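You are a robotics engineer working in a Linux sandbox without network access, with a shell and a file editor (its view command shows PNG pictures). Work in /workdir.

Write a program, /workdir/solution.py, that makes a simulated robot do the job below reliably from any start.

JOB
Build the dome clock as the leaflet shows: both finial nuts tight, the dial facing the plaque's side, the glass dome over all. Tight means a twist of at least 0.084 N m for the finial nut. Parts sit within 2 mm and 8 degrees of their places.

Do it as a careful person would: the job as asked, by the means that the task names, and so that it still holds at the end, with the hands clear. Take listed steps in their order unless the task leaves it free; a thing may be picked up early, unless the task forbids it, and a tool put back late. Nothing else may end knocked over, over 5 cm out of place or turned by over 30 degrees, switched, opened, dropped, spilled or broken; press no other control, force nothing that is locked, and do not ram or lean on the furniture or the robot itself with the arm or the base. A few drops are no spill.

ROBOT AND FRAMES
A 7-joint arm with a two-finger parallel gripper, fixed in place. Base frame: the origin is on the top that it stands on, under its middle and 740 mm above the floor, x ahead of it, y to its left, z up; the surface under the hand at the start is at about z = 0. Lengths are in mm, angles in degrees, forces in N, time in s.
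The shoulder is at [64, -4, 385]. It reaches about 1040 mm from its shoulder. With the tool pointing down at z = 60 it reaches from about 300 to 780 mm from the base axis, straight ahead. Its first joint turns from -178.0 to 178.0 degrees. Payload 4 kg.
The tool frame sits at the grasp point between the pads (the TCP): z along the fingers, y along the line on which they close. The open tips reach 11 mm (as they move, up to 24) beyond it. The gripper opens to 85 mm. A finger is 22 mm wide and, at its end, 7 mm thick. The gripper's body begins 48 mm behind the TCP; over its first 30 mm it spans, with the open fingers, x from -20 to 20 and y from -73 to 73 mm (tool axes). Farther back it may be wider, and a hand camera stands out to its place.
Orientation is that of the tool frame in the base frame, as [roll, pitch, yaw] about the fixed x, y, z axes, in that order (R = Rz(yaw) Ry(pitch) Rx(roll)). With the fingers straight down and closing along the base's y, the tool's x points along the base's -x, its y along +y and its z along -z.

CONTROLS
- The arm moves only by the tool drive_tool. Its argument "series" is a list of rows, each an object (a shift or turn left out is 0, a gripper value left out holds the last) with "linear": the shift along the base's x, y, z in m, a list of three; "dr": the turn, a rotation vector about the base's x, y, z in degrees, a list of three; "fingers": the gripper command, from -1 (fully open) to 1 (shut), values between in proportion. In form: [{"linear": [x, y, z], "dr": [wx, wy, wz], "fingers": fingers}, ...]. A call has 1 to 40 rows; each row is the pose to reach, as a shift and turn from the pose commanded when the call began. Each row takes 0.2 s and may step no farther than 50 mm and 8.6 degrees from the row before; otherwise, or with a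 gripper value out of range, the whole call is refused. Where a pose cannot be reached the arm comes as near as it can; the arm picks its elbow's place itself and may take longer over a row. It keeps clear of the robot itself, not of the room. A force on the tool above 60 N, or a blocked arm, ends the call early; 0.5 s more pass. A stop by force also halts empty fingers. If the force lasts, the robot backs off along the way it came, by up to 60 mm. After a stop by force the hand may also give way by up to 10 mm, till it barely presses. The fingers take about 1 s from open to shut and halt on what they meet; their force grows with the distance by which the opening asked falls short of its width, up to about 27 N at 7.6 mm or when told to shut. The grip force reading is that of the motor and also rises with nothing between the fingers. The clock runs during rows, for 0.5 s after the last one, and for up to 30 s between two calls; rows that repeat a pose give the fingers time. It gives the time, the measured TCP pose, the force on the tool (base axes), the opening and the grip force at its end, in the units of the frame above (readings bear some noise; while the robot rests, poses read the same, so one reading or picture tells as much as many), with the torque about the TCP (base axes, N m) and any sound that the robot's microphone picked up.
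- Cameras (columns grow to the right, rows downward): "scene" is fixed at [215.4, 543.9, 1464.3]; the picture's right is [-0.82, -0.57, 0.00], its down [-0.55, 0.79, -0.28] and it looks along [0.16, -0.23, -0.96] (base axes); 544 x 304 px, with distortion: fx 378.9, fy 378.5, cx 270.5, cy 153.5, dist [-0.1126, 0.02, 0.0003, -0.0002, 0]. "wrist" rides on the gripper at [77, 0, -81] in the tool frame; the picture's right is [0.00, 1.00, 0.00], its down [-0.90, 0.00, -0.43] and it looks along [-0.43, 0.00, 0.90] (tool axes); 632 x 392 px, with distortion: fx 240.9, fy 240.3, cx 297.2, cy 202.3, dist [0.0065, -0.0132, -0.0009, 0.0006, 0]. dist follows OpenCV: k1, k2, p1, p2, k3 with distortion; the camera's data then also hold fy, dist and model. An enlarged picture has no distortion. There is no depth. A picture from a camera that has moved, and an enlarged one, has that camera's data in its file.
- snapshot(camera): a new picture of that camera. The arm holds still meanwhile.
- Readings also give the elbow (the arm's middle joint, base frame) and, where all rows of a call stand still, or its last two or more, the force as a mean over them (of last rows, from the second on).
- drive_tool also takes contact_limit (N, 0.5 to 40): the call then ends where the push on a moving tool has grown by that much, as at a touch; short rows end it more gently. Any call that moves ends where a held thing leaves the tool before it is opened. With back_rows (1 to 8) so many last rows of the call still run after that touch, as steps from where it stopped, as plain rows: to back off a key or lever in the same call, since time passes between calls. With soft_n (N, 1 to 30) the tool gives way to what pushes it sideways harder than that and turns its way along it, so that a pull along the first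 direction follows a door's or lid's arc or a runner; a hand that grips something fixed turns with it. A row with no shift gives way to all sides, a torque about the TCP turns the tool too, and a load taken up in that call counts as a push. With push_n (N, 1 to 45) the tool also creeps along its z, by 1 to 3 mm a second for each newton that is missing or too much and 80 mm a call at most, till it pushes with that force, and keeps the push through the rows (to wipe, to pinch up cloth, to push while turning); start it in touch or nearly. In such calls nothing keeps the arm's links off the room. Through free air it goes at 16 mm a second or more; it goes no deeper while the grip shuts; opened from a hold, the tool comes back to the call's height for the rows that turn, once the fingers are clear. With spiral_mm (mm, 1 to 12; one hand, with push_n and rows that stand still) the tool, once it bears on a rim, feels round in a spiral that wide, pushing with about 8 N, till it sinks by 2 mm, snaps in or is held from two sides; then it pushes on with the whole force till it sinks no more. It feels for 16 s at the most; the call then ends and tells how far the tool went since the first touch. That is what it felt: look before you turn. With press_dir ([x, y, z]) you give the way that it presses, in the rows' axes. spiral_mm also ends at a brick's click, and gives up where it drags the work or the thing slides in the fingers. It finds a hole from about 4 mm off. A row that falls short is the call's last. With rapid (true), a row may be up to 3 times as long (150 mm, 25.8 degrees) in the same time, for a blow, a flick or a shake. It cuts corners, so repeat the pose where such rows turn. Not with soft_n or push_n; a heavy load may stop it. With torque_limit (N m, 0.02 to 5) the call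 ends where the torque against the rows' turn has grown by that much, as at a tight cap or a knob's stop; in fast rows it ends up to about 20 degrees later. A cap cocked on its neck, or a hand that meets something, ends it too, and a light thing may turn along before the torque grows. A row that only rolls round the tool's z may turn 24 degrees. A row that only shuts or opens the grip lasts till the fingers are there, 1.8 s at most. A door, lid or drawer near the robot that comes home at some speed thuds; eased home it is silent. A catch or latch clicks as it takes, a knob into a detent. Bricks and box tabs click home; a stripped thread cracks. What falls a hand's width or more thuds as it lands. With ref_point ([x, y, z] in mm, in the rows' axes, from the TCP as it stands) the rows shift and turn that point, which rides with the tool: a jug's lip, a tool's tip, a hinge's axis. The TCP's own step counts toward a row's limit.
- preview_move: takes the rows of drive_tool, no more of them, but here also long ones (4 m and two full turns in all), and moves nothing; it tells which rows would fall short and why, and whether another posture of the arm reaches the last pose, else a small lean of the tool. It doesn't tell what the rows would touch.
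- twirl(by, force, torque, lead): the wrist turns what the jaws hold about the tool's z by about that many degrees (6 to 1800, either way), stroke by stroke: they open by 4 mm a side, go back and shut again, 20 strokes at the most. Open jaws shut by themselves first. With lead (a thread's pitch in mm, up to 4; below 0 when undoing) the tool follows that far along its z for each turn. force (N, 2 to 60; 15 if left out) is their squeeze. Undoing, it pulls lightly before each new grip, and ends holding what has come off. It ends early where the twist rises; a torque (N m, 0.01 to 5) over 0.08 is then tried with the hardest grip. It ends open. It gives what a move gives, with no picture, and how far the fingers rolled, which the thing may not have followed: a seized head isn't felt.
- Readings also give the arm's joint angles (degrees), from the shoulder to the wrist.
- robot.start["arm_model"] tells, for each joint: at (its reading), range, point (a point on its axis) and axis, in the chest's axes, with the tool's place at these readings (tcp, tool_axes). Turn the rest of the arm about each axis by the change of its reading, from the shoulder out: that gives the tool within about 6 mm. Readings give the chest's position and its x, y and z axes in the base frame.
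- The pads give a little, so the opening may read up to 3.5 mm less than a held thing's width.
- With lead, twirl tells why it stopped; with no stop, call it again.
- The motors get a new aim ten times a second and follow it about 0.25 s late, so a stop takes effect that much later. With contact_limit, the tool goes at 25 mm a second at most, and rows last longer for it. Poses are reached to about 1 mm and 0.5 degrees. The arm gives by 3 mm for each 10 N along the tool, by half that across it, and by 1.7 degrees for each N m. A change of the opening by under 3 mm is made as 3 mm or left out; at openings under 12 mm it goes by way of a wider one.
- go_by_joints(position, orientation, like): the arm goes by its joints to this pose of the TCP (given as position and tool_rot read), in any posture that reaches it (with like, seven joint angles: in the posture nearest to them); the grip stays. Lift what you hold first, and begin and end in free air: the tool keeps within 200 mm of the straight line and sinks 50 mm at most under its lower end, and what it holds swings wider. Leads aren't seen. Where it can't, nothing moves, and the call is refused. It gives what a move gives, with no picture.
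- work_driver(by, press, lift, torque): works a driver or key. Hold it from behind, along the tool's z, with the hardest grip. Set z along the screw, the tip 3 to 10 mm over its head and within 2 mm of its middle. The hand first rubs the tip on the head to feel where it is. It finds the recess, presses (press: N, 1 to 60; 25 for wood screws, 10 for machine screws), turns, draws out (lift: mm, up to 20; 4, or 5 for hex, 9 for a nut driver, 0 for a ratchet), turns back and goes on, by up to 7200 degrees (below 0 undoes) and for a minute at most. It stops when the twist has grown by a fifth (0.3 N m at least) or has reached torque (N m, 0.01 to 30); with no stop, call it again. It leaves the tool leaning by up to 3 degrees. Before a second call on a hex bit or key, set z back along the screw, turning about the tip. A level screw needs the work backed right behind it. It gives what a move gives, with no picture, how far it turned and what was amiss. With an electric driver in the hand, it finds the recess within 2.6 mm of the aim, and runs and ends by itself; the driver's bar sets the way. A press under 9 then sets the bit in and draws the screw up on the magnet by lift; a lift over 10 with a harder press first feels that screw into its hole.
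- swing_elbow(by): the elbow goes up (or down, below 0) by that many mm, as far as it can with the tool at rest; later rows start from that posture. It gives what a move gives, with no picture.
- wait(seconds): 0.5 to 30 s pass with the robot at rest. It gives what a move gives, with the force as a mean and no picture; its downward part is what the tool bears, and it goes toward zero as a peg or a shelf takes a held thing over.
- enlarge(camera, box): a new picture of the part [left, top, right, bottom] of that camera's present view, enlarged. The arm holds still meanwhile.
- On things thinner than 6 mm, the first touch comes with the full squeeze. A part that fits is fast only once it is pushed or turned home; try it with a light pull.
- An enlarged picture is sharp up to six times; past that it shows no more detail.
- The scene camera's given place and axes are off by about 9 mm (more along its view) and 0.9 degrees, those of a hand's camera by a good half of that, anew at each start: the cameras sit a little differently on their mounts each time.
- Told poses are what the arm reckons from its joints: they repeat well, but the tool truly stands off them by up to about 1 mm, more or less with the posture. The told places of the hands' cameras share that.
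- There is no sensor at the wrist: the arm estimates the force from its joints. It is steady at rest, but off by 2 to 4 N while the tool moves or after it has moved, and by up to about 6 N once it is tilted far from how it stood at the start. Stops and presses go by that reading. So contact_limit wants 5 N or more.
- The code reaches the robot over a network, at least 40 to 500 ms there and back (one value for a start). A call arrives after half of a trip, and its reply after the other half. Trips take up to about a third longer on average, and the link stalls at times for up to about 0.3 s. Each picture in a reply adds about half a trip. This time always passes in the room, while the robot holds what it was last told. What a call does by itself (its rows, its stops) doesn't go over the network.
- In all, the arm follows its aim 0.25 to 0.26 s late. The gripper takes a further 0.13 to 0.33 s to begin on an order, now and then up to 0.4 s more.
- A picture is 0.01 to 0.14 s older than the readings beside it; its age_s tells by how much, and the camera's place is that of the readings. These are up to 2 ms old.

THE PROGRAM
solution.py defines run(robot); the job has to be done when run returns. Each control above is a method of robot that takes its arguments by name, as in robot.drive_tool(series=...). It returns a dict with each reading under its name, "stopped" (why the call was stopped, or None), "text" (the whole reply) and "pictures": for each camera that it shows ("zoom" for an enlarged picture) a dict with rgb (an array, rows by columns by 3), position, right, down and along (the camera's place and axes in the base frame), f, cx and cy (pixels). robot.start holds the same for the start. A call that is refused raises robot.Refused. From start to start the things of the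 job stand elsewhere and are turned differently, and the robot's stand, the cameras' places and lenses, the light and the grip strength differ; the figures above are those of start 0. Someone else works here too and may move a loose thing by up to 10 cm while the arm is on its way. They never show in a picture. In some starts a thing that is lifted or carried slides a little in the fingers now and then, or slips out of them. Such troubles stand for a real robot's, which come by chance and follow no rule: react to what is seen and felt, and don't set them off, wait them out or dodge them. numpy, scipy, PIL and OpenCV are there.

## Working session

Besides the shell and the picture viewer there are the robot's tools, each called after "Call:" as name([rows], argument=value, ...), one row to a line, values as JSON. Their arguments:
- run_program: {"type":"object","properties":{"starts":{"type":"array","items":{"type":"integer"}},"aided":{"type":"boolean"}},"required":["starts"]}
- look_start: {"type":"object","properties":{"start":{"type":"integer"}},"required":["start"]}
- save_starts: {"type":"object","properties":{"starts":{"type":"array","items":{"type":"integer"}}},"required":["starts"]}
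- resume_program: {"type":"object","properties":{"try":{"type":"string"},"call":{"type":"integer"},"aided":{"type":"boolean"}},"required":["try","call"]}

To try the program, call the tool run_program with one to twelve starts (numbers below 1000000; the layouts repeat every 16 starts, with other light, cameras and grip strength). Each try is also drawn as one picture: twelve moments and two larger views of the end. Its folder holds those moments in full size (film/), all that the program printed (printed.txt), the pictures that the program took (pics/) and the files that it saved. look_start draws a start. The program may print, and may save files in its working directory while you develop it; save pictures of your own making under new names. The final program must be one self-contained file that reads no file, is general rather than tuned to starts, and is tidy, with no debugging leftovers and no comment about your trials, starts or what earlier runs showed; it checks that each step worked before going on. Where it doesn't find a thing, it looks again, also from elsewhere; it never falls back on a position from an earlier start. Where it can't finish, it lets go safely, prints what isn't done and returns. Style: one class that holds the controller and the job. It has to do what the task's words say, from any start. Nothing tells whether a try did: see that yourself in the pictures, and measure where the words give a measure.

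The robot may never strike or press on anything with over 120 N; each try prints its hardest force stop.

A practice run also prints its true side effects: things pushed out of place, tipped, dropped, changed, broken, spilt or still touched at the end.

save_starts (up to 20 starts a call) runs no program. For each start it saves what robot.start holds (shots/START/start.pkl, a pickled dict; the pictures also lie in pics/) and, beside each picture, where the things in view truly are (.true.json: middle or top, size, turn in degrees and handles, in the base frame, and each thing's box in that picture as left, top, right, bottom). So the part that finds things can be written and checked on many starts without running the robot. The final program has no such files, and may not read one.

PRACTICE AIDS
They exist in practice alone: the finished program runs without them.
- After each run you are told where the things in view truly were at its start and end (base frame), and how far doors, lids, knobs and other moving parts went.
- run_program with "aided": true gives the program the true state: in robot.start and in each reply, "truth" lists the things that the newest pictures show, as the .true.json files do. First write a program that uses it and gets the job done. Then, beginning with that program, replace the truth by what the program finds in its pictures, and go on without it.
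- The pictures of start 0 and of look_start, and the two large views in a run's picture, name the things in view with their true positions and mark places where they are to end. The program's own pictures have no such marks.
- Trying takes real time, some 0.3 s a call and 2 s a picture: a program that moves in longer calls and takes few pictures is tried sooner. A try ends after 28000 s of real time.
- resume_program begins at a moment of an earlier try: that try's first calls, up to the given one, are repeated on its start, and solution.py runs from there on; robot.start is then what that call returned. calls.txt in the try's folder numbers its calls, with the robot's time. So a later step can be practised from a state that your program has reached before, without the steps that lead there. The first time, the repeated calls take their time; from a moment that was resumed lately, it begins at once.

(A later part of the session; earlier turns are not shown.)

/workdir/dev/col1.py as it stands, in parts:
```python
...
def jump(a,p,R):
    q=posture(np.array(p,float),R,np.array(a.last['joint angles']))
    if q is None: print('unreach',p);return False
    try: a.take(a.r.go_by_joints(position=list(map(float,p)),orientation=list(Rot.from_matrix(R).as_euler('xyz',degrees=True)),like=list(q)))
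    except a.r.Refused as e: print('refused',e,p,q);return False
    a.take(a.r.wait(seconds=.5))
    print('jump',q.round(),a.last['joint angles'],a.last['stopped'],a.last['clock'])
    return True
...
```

View /workdir/pics/t.png

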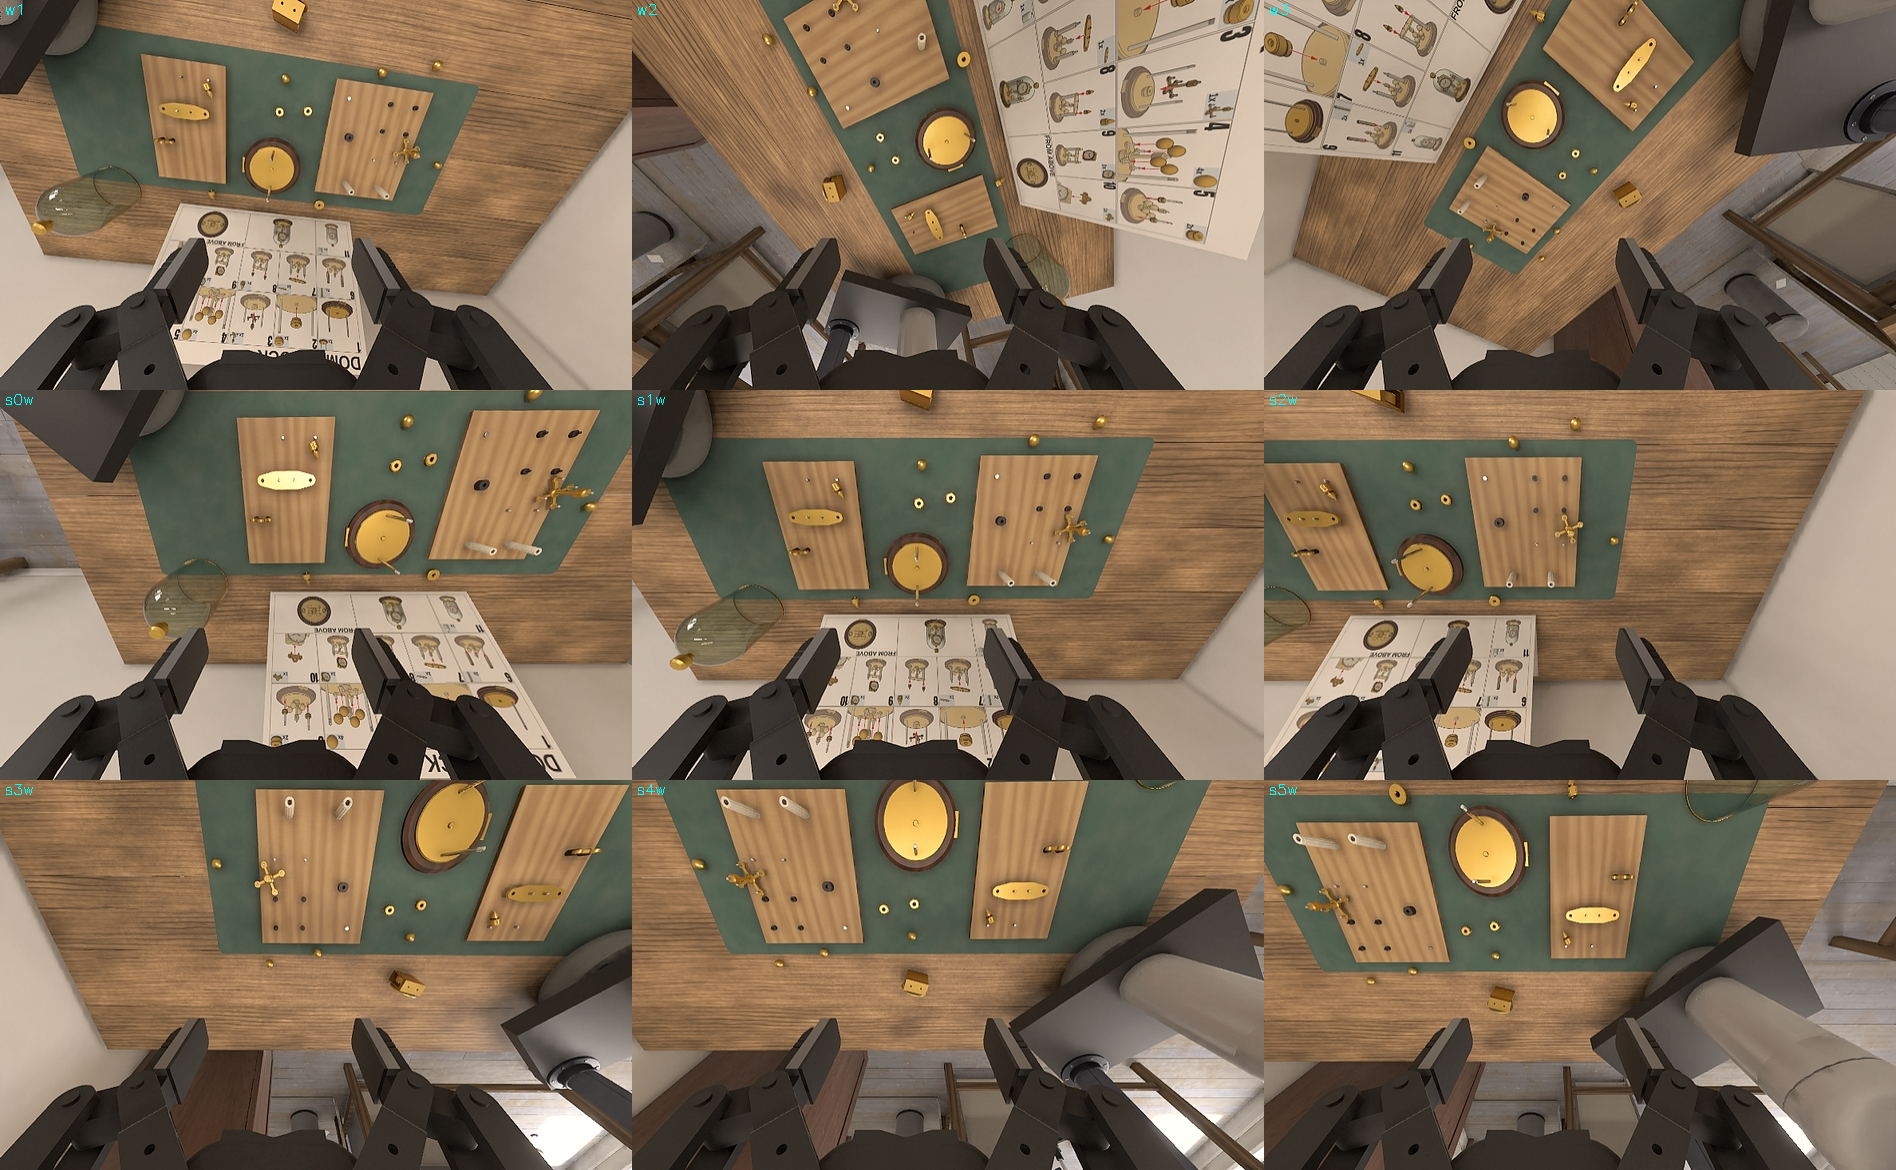

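```bash
cd /workdir; cat > dev/p1.py <<'E'
"""Builds the dome clock of the leaflet with a 7-joint arm, a parallel gripper and a hand camera.

Every part has a small solid model. The models are fitted to the edges in enlarged pictures, on the
table, in the fingers and on the clock, and the same models keep the hand clear of its surroundings.
Lengths are in mm and angles in degrees; a pose is a 4 x 4 matrix in the robot's base frame.
"""
from functools import lru_cache
from types import SimpleNamespace as Record

import cv2
import numpy as np
from scipy import ndimage
from scipy.spatial import ConvexHull
from scipy.spatial.transform import Rotation

X, Y, Z = np.eye(3)


# ---------------------------------------------------------------------------------------- poses

def unit(v):
    return np.asarray(v, float) / max(np.linalg.norm(v), 1e-12)


def shift(*v):
    """The pose that only translates, by a vector or by three numbers."""
    T = np.eye(4)
    T[:3, 3] = np.ravel(v)
    return T


def turn(axis, degrees=None):
    """The pose that only rotates, about an axis or by a rotation vector in degrees."""
    T = np.eye(4)
    vector = np.radians(axis) if degrees is None else unit(axis) * np.radians(degrees)
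    T[:3, :3] = cv2.Rodrigues(np.asarray(vector, float))[0]
    return T


def frame(x, z, origin=(0, 0, 0)):
    """The pose with this z axis and an x axis as near to the given one as can be."""
    T = shift(origin)
    z = unit(z)
    y = unit(np.cross(z, x))
    T[:3, :3] = np.column_stack([np.cross(y, z), y, z])
    return T


def swing(a, b):
    """The smallest rotation that takes direction a to direction b."""
    axis = np.cross(a, b)
    return turn(axis if np.linalg.norm(axis) > 1e-9 else np.cross(a, [0.6, 0.7, 0.4]), angle(a, b))


def inverse(T):
    U = np.eye(4)
    U[:3, :3] = T[:3, :3].T
    U[:3, 3] = -T[:3, :3].T @ T[:3, 3]
    return U


def placed(T, origin):
    """T with its origin put elsewhere."""
    return shift(np.asarray(origin, float) - T[:3, 3]) @ T


def carry(T, points):
    return np.asarray(points, float) @ T[:3, :3].T + T[:3, 3]


def twist(A, B):
    """The rotation vector, in degrees, that turns pose A into pose B."""
    return Rotation.from_matrix(B[:3, :3] @ A[:3, :3].T).as_rotvec(degrees=True)


def angle(a, b):
    return np.degrees(np.arccos(np.clip(unit(a) @ unit(b), -1, 1)))


def bearing(v):
    return np.degrees(np.arctan2(v[1], v[0]))


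def heading(degrees):
    return turn(Z, degrees)[:3, 0]


def wrap(degrees, period=360):
    return (degrees + period / 2) % period - period / 2


def pointing(towards, lean=0, origin=(0, 0, 0)):
    """The tool pointing down with its camera towards a bearing; a positive lean raises the camera."""
    return frame(heading(towards), -Z, origin) @ turn(Y, lean)


# --------------------------------------------------------------------------------- solid models

def lathe(*profile, at=np.eye(4), sides=36):
    """The corners of a convex solid of revolution with the profile (radius, height), ..."""
    a = np.arange(sides) * 2 * np.pi / sides
    grown = 1 + (np.pi / sides) ** 2 / 3
    return carry(at, [(r * grown * np.cos(t), r * grown * np.sin(t), z) for r, z in profile for t in a])


def bevelled(radius, low, high, bevel, **where):
    return lathe((radius - bevel, low), (radius, low + bevel), (radius, high - bevel), (radius - bevel, high), **where)


def prism(outline, low, high, at=np.eye(4)):
    return carry(at, [(x, y, z) for x, y in outline for z in (low, high)])


def block(x0, x1, y0, y1, z0, z1, at=np.eye(4)):
    return prism([(x0, y0), (x1, y0), (x1, y1), (x0, y1)], z0, z1, at)


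def bore(at, radius, bevel=0.0, owner=0):
    """The rims of a hole that opens along the z axis of a pose, as (start, end, normal, owner) edges."""
    a = np.arange(25) * 2 * np.pi / 24
    out = np.column_stack([np.cos(a), np.sin(a), 0 * a])
    rims = [(out * (radius + bevel), np.tile(Z, (25, 1)))]
    if bevel:
        rims.append((out * radius - Z * bevel, (Z - out) / np.sqrt(2)))
    return [(carry(at, p[:-1]), carry(at, p[1:]), n[:-1] @ at[:3, :3].T, owner) for p, n in rims]


def model(solids, bores=(), grain=3.0):
    """A model made of convex solids: their faces, their edges and points spread over their surface."""
    hulls, edges, cloud = [], [], []
    for index, corners in enumerate(solids):
        hull = ConvexHull(corners)
        normals = hull.equations[:, :3]
        face, side = np.nonzero(hull.neighbors > np.arange(len(normals))[:, None])
        other = hull.neighbors[face, side]
        bend = np.sum(normals[face] * normals[other], axis=1)
        ends = [corners[hull.simplices[face, (side + k) % 3]] for k in (1, 2)]
        real = bend < 0.99999
        edges.append((ends[0][real], ends[1][real], normals[face][real], normals[other][real],
                      bend[real] < 0.95, np.full(real.sum(), index)))
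        middle = (corners.min(axis=0) + corners.max(axis=0)) / 2
        hulls.append(Record(corners=corners[hull.vertices], planes=np.unique(hull.equations.round(5), axis=0),
                            middle=middle, radius=np.linalg.norm(corners - middle, axis=1).max()))
        triangles = corners[hull.simplices]
        steps = int(np.ceil(np.linalg.norm(triangles - np.roll(triangles, 1, axis=1), axis=2).max() / grain))
        mix = np.array([(i, j, steps - i - j) for i in range(steps + 1) for j in range(steps + 1 - i)]) / steps
        cloud.append(np.einsum("mk,tkc->tmc", mix, triangles).reshape(-1, 3))
    for a, b, normal, owner in (rim for hole in bores for rim in hole):
        edges.append((a, b, normal, normal, np.ones(len(a), bool), np.full(len(a), owner)))
    a, b, left, right, sharp, owner = (np.concatenate(column) for column in zip(*edges))
    cloud = np.concatenate(cloud)
    cloud = cloud[np.unique(np.floor(cloud / grain) @ [1, 1e3, 1e6], return_index=True)[1]]
    corners = np.concatenate([hull.corners for hull in hulls])
    middle = (corners.min(axis=0) + corners.max(axis=0)) / 2
    return Record(hulls=hulls, a=a, b=b, left=left, right=right, sharp=sharp, owner=owner, cloud=cloud,
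                  corners=corners, middle=middle, radius=np.linalg.norm(corners - middle, axis=1).max())


def hidden(points, eye, shape, T=np.eye(4), margin=0.0, owner=None):
    """Which of the points a model at pose T hides from the eye."""
    back = inverse(T)
    points, eye = carry(back, points), carry(back, eye)
    rays = eye - points
    covered = np.zeros(len(points), bool)
    length = np.sum(rays * rays, axis=1)
    for index, hull in enumerate(shape.hulls):
        along = np.clip(np.sum((hull.middle - points) * rays, axis=1) / length, 0, 1)
        near = np.linalg.norm(points + rays * along[:, None] - hull.middle, axis=1) < hull.radius + 2 * max(margin, 0)
        near &= ~covered if owner is None else ~covered & (owner != index)
        if near.any():
            slope = rays[near] @ hull.planes[:, :3].T
            slope[np.abs(slope) < 1e-9] = 1e-9
            cut = (margin - points[near] @ hull.planes[:, :3].T - hull.planes[:, 3]) / slope
            enter = np.where(slope < 0, cut, 0).max(axis=1).clip(0, None)
            covered[near] = enter < np.where(slope > 0, cut, 1).min(axis=1).clip(None, 1)
    return covered

E
cat > dev/p3.py <<'E'

# --------------------------------------------------------------------------------------- vision

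def project(view, points):
    """The pixels and depths at which a view shows points."""
    local = (np.asarray(points, float) - view.pose[:3, 3]) @ view.pose[:3, :3]
    depth = np.maximum(local[..., 2], 1e-3)
    return local[..., :2] * (view.f / depth)[..., None] + view.centre, depth


def rays(view, pixels):
    flat = (np.asarray(pixels, float) - view.centre) / view.f
    return np.concatenate([flat, np.ones(flat.shape[:-1] + (1,))], axis=-1) @ view.pose[:3, :3].T


def inside(view, pixels, border=2):
    size = np.array(view.rgb.shape[1::-1])
    return np.all((pixels >= border) & (pixels < size - 1 - border), axis=-1)


def sample(image, pixels):
    """An image's values at an array of pixels with two leading axes."""
    return cv2.remap(image, pixels.astype(np.float32), None, cv2.INTER_LINEAR, borderMode=cv2.BORDER_REPLICATE)


def channels(view, blur):
    """Brightness and two colour differences of a view, smoothed."""
    blur = round(2 * max(blur, 0.5) ** 0.5) ** 2 / 4
    if blur not in view.cache:
        mix = np.array([[0.2, 0.25, 0.15], [0.0, 0.9, -0.9], [0.7, -0.7, 0.0]], np.float32)
        view.cache[blur] = cv2.GaussianBlur(view.rgb.astype(np.float32) @ mix.T, (0, 0), max(blur, 0.7))
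    return view.cache[blur]


def outline(shape, T, view, blockers=(), count=200):
    """Points on those edges of a model that a view can show, with the edges' directions, in the model's frame."""
    eye = carry(inverse(T), view.pose[:3, 3])
    sight = eye - shape.a
    sight /= np.linalg.norm(sight, axis=1, keepdims=True)
    left, right = np.sum(sight * shape.left, axis=1), np.sum(sight * shape.right, axis=1)
    shown = np.nonzero((left * right < 0) | (shape.sharp & (np.minimum(left, right) > 0.05)))[0]
    span = shape.b[shown] - shape.a[shown]
    length = np.linalg.norm(np.cross(span, sight[shown]), axis=1) + 1e-9
    total = np.cumsum(length)
    marks = (np.arange(count) + 0.5) * total[-1] / count
    edge = np.searchsorted(total, marks)
    points = shape.b[shown[edge]] - span[edge] * ((total[edge] - marks) / length[edge])[:, None]
    keep = ~hidden(points, eye, shape, margin=-0.04, owner=shape.owner[shown[edge]])
    world = carry(T, points)
    keep &= inside(view, project(view, world)[0], 4)
    for other, at, margin in list(blockers) + view.blockers:
        if keep.any():
            keep[keep] = ~hidden(world[keep], view.pose[:3, 3], other, at, margin)
    along = span[edge][keep]
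    return points[keep], along / np.linalg.norm(along, axis=1, keepdims=True), total[-1] / count


def edge_geometry(view, T, points, along):
    """Pixels, depths and the unit normals in the picture of edge points."""
    pixels, depth = project(view, carry(T, points))
    tangent = project(view, carry(T, points + 0.05 * along))[0] - pixels
    tangent /= np.linalg.norm(tangent, axis=1, keepdims=True) + 1e-12
    return pixels, depth, tangent[:, ::-1] * [1, -1]


def find_edges(view, pixels, normal, reach):
    """For each pixel the offset along its normal, within about reach pixels, to the likeliest edge, and its strength."""
    step = max(0.7, reach / 5)
    image = channels(view, 0.8 * step)
    offsets = np.arange(-11, 12) * step
    line = pixels[:, None] + normal[:, None] * offsets[:, None]
    tangent = (normal[:, ::-1] * [1, -1] * 1.6 * step)[:, None]
    profile = sum(sample(image, line + k * tangent) for k in (-1, 0, 1)) / 3
    slope = np.linalg.norm(profile[:, 2:] - profile[:, :-2], axis=2) / (profile[:, 1:-1, 0] + 25)
    centre, before, after = slope[:, 1:-1], slope[:, :-2], slope[:, 2:]
    offsets = offsets[2:-2]
    strength = centre ** 2 / (centre ** 2 + 0.07 ** 2) * ((centre >= before) & (centre > after))
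    best = np.argmax(strength * np.sqrt(np.sqrt(centre)) * np.exp(-0.5 * (offsets / reach) ** 2), axis=1)
    rows = np.arange(len(best))
    a, b, c = before[rows, best], centre[rows, best], after[rows, best]
    fraction = np.clip(0.5 * (c - a) / np.maximum(2 * b - a - c, 1e-6), -0.5, 0.5)
    return offsets[best] + fraction * step, strength[rows, best]


def fit(shape, T, views, blockers=(), reaches=(1.2, 0.7, 0.35, 0.2), slack=(20, 20, 20, 60, 60, 60), prior=None,
        count=200):
    """Moves a model until its edges lie on the edges in the views.

    slack is how far the pose may plausibly differ from the prior, along and about the three axes.
    Returns the pose, the share of the model's edges that the views confirm, and the length confirmed.
    """
    prior = T if prior is None else prior
    stiffness = np.diag(1 / np.square(np.asarray(slack, float)))
    share = length = 0.0
    for reach in reaches:
        found = []
        for view in views:
            points, along, spacing = outline(shape, T, view, blockers, count)
            if len(points) >= 6:
                pixels, depth, normal = edge_geometry(view, T, points, along)
                pixel = depth.mean() / view.f
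                offset, strength = find_edges(view, pixels, normal, max(reach / pixel, 1.0))
                found.append((view, points, pixels + normal * offset[:, None], normal, strength, pixel, spacing))
        if not found:
            return T, 0.0, 0.0
        for narrowing in (1.0, 0.7, 0.5, 0.4):
            middle = carry(T, shape.middle)
            error = np.r_[carry(prior, shape.middle) - middle, twist(T, prior)]
            hessian, gradient, support = stiffness.copy(), stiffness @ error, []
            for view, points, target, normal, strength, pixel, spacing in found:
                world = carry(T, points)
                pixels, depth = project(view, world)
                miss = np.sum((target - pixels) * normal, axis=1) * depth / view.f
                slant = np.sum(normal * (pixels - view.centre), axis=1) / view.f
                push = np.column_stack([normal, -slant]) @ view.pose[:3, :3].T
                jacobian = np.hstack([push, np.radians(np.cross(world - middle, push))])
                width = max(reach * narrowing, 0.5 * pixel)
                weight = strength / (1 + (miss / width) ** 2) ** 2 * view.weight * 40 / count / (0.08 + 0.3 * pixel) ** 2
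                hessian += jacobian.T @ (jacobian * weight[:, None])
                gradient += jacobian.T @ (miss * weight)
                support.append((np.sum(strength * np.exp(-0.5 * (miss / (0.07 + 0.5 * pixel)) ** 2)), len(miss), spacing))
            step = np.linalg.solve(hessian, gradient)
            T = shift(middle + step[:3]) @ turn(step[3:]) @ shift(-middle) @ T
        hits, totals, spacings = np.array(support).T
        share, length = hits.sum() / totals.sum(), hits @ spacings / len(views)
    return T, share, length

E
cat > dev/dv.py <<'E'
import sys,glob,json,os
for f in ('p1','p2','p3'):
    if os.path.exists(f'/workdir/dev/{f}.py'): exec(open(f'/workdir/dev/{f}.py').read())
from scipy.optimize import least_squares
np.set_printoptions(suppress=True,precision=2,linewidth=170)
MOUNT=np.eye(4);MOUNT[:3,3]=[77.25,0,-81.2];MOUNT[:3,:3]=np.column_stack([Y,unit([-.9028,0,-.43]),unit([-.43,0,.9028])])
def load(f,E=np.eye(4)):
    d=json.load(open(f[:-4]+'.json'));T=np.eye(4);T[:3,:3]=Rotation.from_matrix(np.column_stack([d['right'],d['down'],d['along']])).as_matrix();T[:3,3]=d['position']
    return Record(rgb=cv2.imread(f)[:,:,::-1].copy(),told=T,pose=T@E,f=d['f'],centre=np.array([d['cx'],d['cy']]),cache={},blockers=[],weight=1.,d=d,name=os.path.basename(f)[:-4])
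def E6(x): return shift(x[:3])@turn(x[3:6])
def draw(view,items,scale=1,gamma=1.3,crop=None,count=500,blockers=()):
    im=(255*(view.rgb[:,:,::-1]/255.)**(1/gamma)).astype('u1');im=cv2.resize(im,None,fx=scale,fy=scale,interpolation=cv2.INTER_CUBIC);allp=[]
    for shape,T in items:
        p,_,_=outline(shape,T,view,blockers,count)
        px=(project(view,carry(T,p))[0]+.5)*scale-.5;allp+=list(px)
        for u in px: cv2.circle(im,(int(u[0]*16),int(u[1]*16)),10,(255,0,200),-1,cv2.LINE_AA,4)
    if crop and allp:
        c=(np.min(allp,0)+np.max(allp,0))/2;im=cv2.getRectSubPix(im,crop,tuple(map(float,c)))
    cv2.putText(im,getattr(view,'name',''),(3,12),0,.4,(255,255,0),1)
    return im
def sheet(ims,n,out='/workdir/pics/t.png'):
    h=max(i.shape[0] for i in ims);w=max(i.shape[1] for i in ims)
    ims=[cv2.copyMakeBorder(i,0,h-i.shape[0],0,w-i.shape[1],0) for i in ims]
    while len(ims)%n: ims.append(ims[0]*0)
    cv2.imwrite(out,np.vstack([np.hstack(ims[i:i+n]) for i in range(0,len(ims),n)]))
def ba(files,verbose=False):
    V=[load(f) for f in files];sift=cv2.SIFT_create(1200,contrastThreshold=0.01,enable_precise_upscale=True);K=[]
    for v in V:
        k,d=sift.detectAndCompute(cv2.cvtColor(v.rgb,cv2.COLOR_RGB2GRAY),None);K.append((np.array([p.pt for p in k]),d))
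    M=[]
    def setp(x):
        for i,v in enumerate(V):
            v.pose=v.told@E6(x)
            if len(x)>6: e=x[6+6*i:12+6*i];v.pose=shift(e[:3])@placed(turn(e[3:])@v.pose,v.pose[:3,3])
    def epi(i,j,a,b):
        ra,rb=rays(V[i],a),rays(V[j],b);t=V[j].pose[:3,3]-V[i].pose[:3,3]
        n=np.cross(t,ra);n/=np.linalg.norm(n,axis=1,keepdims=True);return np.sum(n*rb,1)/np.linalg.norm(rb,axis=1)*V[j].f
    def gnd(i,a,z=0):
        r=rays(V[i],a);o=V[i].pose[:3,3];return o+r*((z-o[2])/r[:,2:])
    for i in range(len(V)):
        for j in range(i):
            m=cv2.BFMatcher().knnMatch(K[i][1],K[j][1],k=2);m=[a for a,b in m if a.distance<.75*b.distance]
            if len(m)<12: continue
            a=K[i][0][[q.queryIdx for q in m]];b=K[j][0][[q.trainIdx for q in m]]
            ok=np.linalg.norm(gnd(i,a)-gnd(j,b),axis=1)<30
            if ok.sum()<12: continue
            H,inl=cv2.findHomography(a[ok],b[ok],cv2.RANSAC,.7);inl=inl.ravel()>0
            if inl.sum()>=12: M.append((i,j,a[ok][inl][:60],b[ok][inl][:60]))
    def res(x):
        setp(x);r=[(project(V[j],gnd(i,a))[0]-b).ravel()/.4 for i,j,a,b in M]
        return np.concatenate(r+[(x[6:].reshape(-1,6)/[.2,.2,.2,.03,.03,.03]).ravel()*3])
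    r=least_squares(res,np.zeros(6),loss='cauchy',f_scale=3);x1=r.x
    r=least_squares(res,np.r_[r.x,np.zeros(6*len(V))],loss='cauchy',f_scale=2,max_nfev=15)
    if verbose: print(len(M),x1,'\n',r.x[:6],np.median(abs(r.fun))*.4);print(r.x[6:].reshape(-1,6).std(0))
    return r.x[:6]
E
cat > dev/t1.py <<'E'
exec(open('/workdir/dev/dv.py').read())
out={}
for R in sys.argv[1:]:
    out[R]=ba(sorted(glob.glob(R+'/c?.png'))+sorted(glob.glob(R+'/s?[ab].png')),True).tolist()
    json.dump(out[R],open(R+'/ba.json','w'))
    g=[]
    for f in sorted(glob.glob(R+'/[cs]?.png')):
        v=load(f);T=shift(v.d['tp']);T[:3,:3]=Rotation.from_euler('xyz',v.d['tr'],degrees=True).as_matrix();M=inverse(T)@v.told;g.append(np.r_[M[:3,3],twist(MOUNT,M)])
    print('mount',np.mean(g,0),np.std(g,0))
E
time python3 dev/t1.py runs/009_start*
```

```text
162 [ 4.18  0.91 -4.2  -0.47  0.04  0.05] 
 [ 4.28  0.7  -4.5  -0.51  0.01  0.09] 0.12556945419609633
[0.13 0.07 0.25 0.01 0.01 0.02]
mount [ 76.81   0.03 -81.25  -0.04  -0.06  -0.11] [0.2  0.21 0.2  0.03 0.04 0.02]
173 [ 0.22 -3.95  7.21  0.19 -0.13  0.5 ] 
 [ 0.21 -4.    7.17  0.2  -0.13  0.53] 0.16444774709879084
[0.05 0.16 0.14 0.01 0.01 0.01]
mount [ 76.98   0.27 -81.11   0.    -0.05  -0.04] [0.22 0.17 0.14 0.04 0.03 0.01]
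125 [-0.62  2.1  -8.19 -0.08 -0.98  0.26] 
 [-0.41  2.46 -8.42 -0.04 -0.99  0.24] 0.17896936325314527
[0.13 0.15 0.24 0.02 0.02 0.03]
mount [ 76.78   0.15 -81.13  -0.02   0.03  -0.03] [0.17 0.16 0.07 0.06 0.04 0.03]
real	0m39.774s
user	0m56.037s
sys	0m0.868s
```

```bash
cd /workdir && ls -la . dev runs && cat dev/p1.py
```

```text
.:
total 44
drwxr-xr-x  7 agent agent 4096 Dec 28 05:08 .
drwxr-xr-x 22 root  root  4096 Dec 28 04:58 ..
drwxr-xr-x  2 agent agent 4096 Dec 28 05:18 dev
drwxr-xr-x  2 agent agent 4096 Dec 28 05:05 pics
drwxr-xr-x 12 agent agent 4096 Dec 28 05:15 runs
drwxr-xr-x 18 agent agent 4096 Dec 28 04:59 shots
-rw-r--r--  1 agent agent  427 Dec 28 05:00 show_truth.py
-rw-r--r--  1 agent agent 7263 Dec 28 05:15 solution.py
drwxr-xr-x  3 agent agent 4096 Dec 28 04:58 start0

dev:
total 60
drwxr-xr-x 2 agent agent 4096 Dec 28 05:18 .
drwxr-xr-x 7 agent agent 4096 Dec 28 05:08 ..
-rw-r--r-- 1 agent agent 2401 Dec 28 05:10 ba.py
-rw-r--r-- 1 agent agent 4235 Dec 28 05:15 col1.py
-rw-r--r-- 1 agent agent 3028 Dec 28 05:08 common.py
-rw-r--r-- 1 agent agent 3537 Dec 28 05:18 dv.py
-rw-r--r-- 1 agent agent 1574 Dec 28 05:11 e1.py
-rw-r--r-- 1 agent agent 1033 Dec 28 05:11 kin.py
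-rw-r--r-- 1 agent agent 7232 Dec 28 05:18 p1.py
-rw-r--r-- 1 agent agent 6746 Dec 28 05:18 p3.py
-rw-r--r-- 1 agent agent  479 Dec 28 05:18 t1.py
-rw-r--r-- 1 agent agent  569 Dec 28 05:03 tile.py

runs:
total 48
drwxr-xr-x 12 agent agent 4096 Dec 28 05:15 .
drwxr-xr-x  7 agent agent 4096 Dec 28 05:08 ..
drwxr-xr-x  4 agent agent 4096 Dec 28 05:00 002_start0
drwxr-xr-x  4 agent agent 4096 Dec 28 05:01 003_start0
drwxr-xr-x  4 agent agent 4096 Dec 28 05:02 004_start0
drwxr-xr-x  4 agent agent 4096 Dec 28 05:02 005_start0
drwxr-xr-x  4 agent agent 4096 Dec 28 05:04 006_start0
drwxr-xr-x  4 agent agent 4096 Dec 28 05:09 007_start8
drwxr-xr-x  4 agent agent 4096 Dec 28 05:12 008_start8
drwxr-xr-x  4 agent agent 4096 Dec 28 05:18 009_start0
drwxr-xr-x  4 agent agent 4096 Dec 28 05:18 009_start10
drwxr-xr-x  4 agent agent 4096 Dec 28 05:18 009_start2
"""Builds the dome clock of the leaflet with a 7-joint arm, a parallel gripper and a hand camera.

Every part has a small solid model. The models are fitted to the edges in enlarged pictures, on the
table, in the fingers and on the clock, and the same models keep the hand clear of its surroundings.
Lengths are in mm and angles in degrees; a pose is a 4 x 4 matrix in the robot's base frame.
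"""
from functools import lru_cache
from types import SimpleNamespace as Record

import cv2
import numpy as np
from scipy import ndimage
from scipy.spatial import ConvexHull
from scipy.spatial.transform import Rotation

X, Y, Z = np.eye(3)


# ---------------------------------------------------------------------------------------- poses

def unit(v):
    return np.asarray(v, float) / max(np.linalg.norm(v), 1e-12)


def shift(*v):
    """The pose that only translates, by a vector or by three numbers."""
    T = np.eye(4)
    T[:3, 3] = np.ravel(v)
    return T


def turn(axis, degrees=None):
    """The pose that only rotates, about an axis or by a rotation vector in degrees."""
    T = np.eye(4)
    vector = np.radians(axis) if degrees is None else unit(axis) * np.radians(degrees)
    T[:3, :3] = cv2.Rodrigues(np.asarray(vector, float))[0]
    return T


def frame(x, z, origin=(0, 0, 0)):
    """The pose with this z axis and an x axis as near to the given one as can be."""
    T = shift(origin)
    z = unit(z)
    y = unit(np.cross(z, x))
    T[:3, :3] = np.column_stack([np.cross(y, z), y, z])
    return T


def swing(a, b):
    """The smallest rotation that takes direction a to direction b."""
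    axis = np.cross(a, b)
    return turn(axis if np.linalg.norm(axis) > 1e-9 else np.cross(a, [0.6, 0.7, 0.4]), angle(a, b))


def inverse(T):
    U = np.eye(4)
    U[:3, :3] = T[:3, :3].T
    U[:3, 3] = -T[:3, :3].T @ T[:3, 3]
    return U


def placed(T, origin):
    """T with its origin put elsewhere."""
    return shift(np.asarray(origin, float) - T[:3, 3]) @ T


def carry(T, points):
    return np.asarray(points, float) @ T[:3, :3].T + T[:3, 3]


def twist(A, B):
    """The rotation vector, in degrees, that turns pose A into pose B."""
    return Rotation.from_matrix(B[:3, :3] @ A[:3, :3].T).as_rotvec(degrees=True)


def angle(a, b):
    return np.degrees(np.arccos(np.clip(unit(a) @ unit(b), -1, 1)))


def bearing(v):
    return np.degrees(np.arctan2(v[1], v[0]))


def heading(degrees):
    return turn(Z, degrees)[:3, 0]


def wrap(degrees, period=360):
    return (degrees + period / 2) % period - period / 2


def pointing(towards, lean=0, origin=(0, 0, 0)):
    """The tool pointing down with its camera towards a bearing; a positive lean raises the camera."""
    return frame(heading(towards), -Z, origin) @ turn(Y, lean)


# --------------------------------------------------------------------------------- solid models

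def lathe(*profile, at=np.eye(4), sides=36):
    """The corners of a convex solid of revolution with the profile (radius, height), ..."""
    a = np.arange(sides) * 2 * np.pi / sides
    grown = 1 + (np.pi / sides) ** 2 / 3
    return carry(at, [(r * grown * np.cos(t), r * grown * np.sin(t), z) for r, z in profile for t in a])


def bevelled(radius, low, high, bevel, **where):
    return lathe((radius - bevel, low), (radius, low + bevel), (radius, high - bevel), (radius - bevel, high), **where)


def prism(outline, low, high, at=np.eye(4)):
    return carry(at, [(x, y, z) for x, y in outline for z in (low, high)])


def block(x0, x1, y0, y1, z0, z1, at=np.eye(4)):
    return prism([(x0, y0), (x1, y0), (x1, y1), (x0, y1)], z0, z1, at)


def bore(at, radius, bevel=0.0, owner=0):
    """The rims of a hole that opens along the z axis of a pose, as (start, end, normal, owner) edges."""
    a = np.arange(25) * 2 * np.pi / 24
    out = np.column_stack([np.cos(a), np.sin(a), 0 * a])
    rims = [(out * (radius + bevel), np.tile(Z, (25, 1)))]
    if bevel:
        rims.append((out * radius - Z * bevel, (Z - out) / np.sqrt(2)))
    return [(carry(at, p[:-1]), carry(at, p[1:]), n[:-1] @ at[:3, :3].T, owner) for p, n in rims]


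def model(solids, bores=(), grain=3.0):
    """A model made of convex solids: their faces, their edges and points spread over their surface."""
    hulls, edges, cloud = [], [], []
    for index, corners in enumerate(solids):
        hull = ConvexHull(corners)
        normals = hull.equations[:, :3]
        face, side = np.nonzero(hull.neighbors > np.arange(len(normals))[:, None])
        other = hull.neighbors[face, side]
        bend = np.sum(normals[face] * normals[other], axis=1)
        ends = [corners[hull.simplices[face, (side + k) % 3]] for k in (1, 2)]
        real = bend < 0.99999
        edges.append((ends[0][real], ends[1][real], normals[face][real], normals[other][real],
                      bend[real] < 0.95, np.full(real.sum(), index)))
        middle = (corners.min(axis=0) + corners.max(axis=0)) / 2
        hulls.append(Record(corners=corners[hull.vertices], planes=np.unique(hull.equations.round(5), axis=0),
                            middle=middle, radius=np.linalg.norm(corners - middle, axis=1).max()))
        triangles = corners[hull.simplices]
        steps = int(np.ceil(np.linalg.norm(triangles - np.roll(triangles, 1, axis=1), axis=2).max() / grain))
        mix = np.array([(i, j, steps - i - j) for i in range(steps + 1) for j in range(steps + 1 - i)]) / steps
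        cloud.append(np.einsum("mk,tkc->tmc", mix, triangles).reshape(-1, 3))
    for a, b, normal, owner in (rim for hole in bores for rim in hole):
        edges.append((a, b, normal, normal, np.ones(len(a), bool), np.full(len(a), owner)))
    a, b, left, right, sharp, owner = (np.concatenate(column) for column in zip(*edges))
    cloud = np.concatenate(cloud)
    cloud = cloud[np.unique(np.floor(cloud / grain) @ [1, 1e3, 1e6], return_index=True)[1]]
    corners = np.concatenate([hull.corners for hull in hulls])
    middle = (corners.min(axis=0) + corners.max(axis=0)) / 2
    return Record(hulls=hulls, a=a, b=b, left=left, right=right, sharp=sharp, owner=owner, cloud=cloud,
                  corners=corners, middle=middle, radius=np.linalg.norm(corners - middle, axis=1).max())


def hidden(points, eye, shape, T=np.eye(4), margin=0.0, owner=None):
    """Which of the points a model at pose T hides from the eye."""
    back = inverse(T)
    points, eye = carry(back, points), carry(back, eye)
    rays = eye - points
    covered = np.zeros(len(points), bool)
    length = np.sum(rays * rays, axis=1)
    for index, hull in enumerate(shape.hulls):
        along = np.clip(np.sum((hull.middle - points) * rays, axis=1) / length, 0, 1)
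        near = np.linalg.norm(points + rays * along[:, None] - hull.middle, axis=1) < hull.radius + 2 * max(margin, 0)
        near &= ~covered if owner is None else ~covered & (owner != index)
        if near.any():
            slope = rays[near] @ hull.planes[:, :3].T
            slope[np.abs(slope) < 1e-9] = 1e-9
            cut = (margin - points[near] @ hull.planes[:, :3].T - hull.planes[:, 3]) / slope
            enter = np.where(slope < 0, cut, 0).max(axis=1).clip(0, None)
            covered[near] = enter < np.where(slope > 0, cut, 1).min(axis=1).clip(None, 1)
    return covered
```

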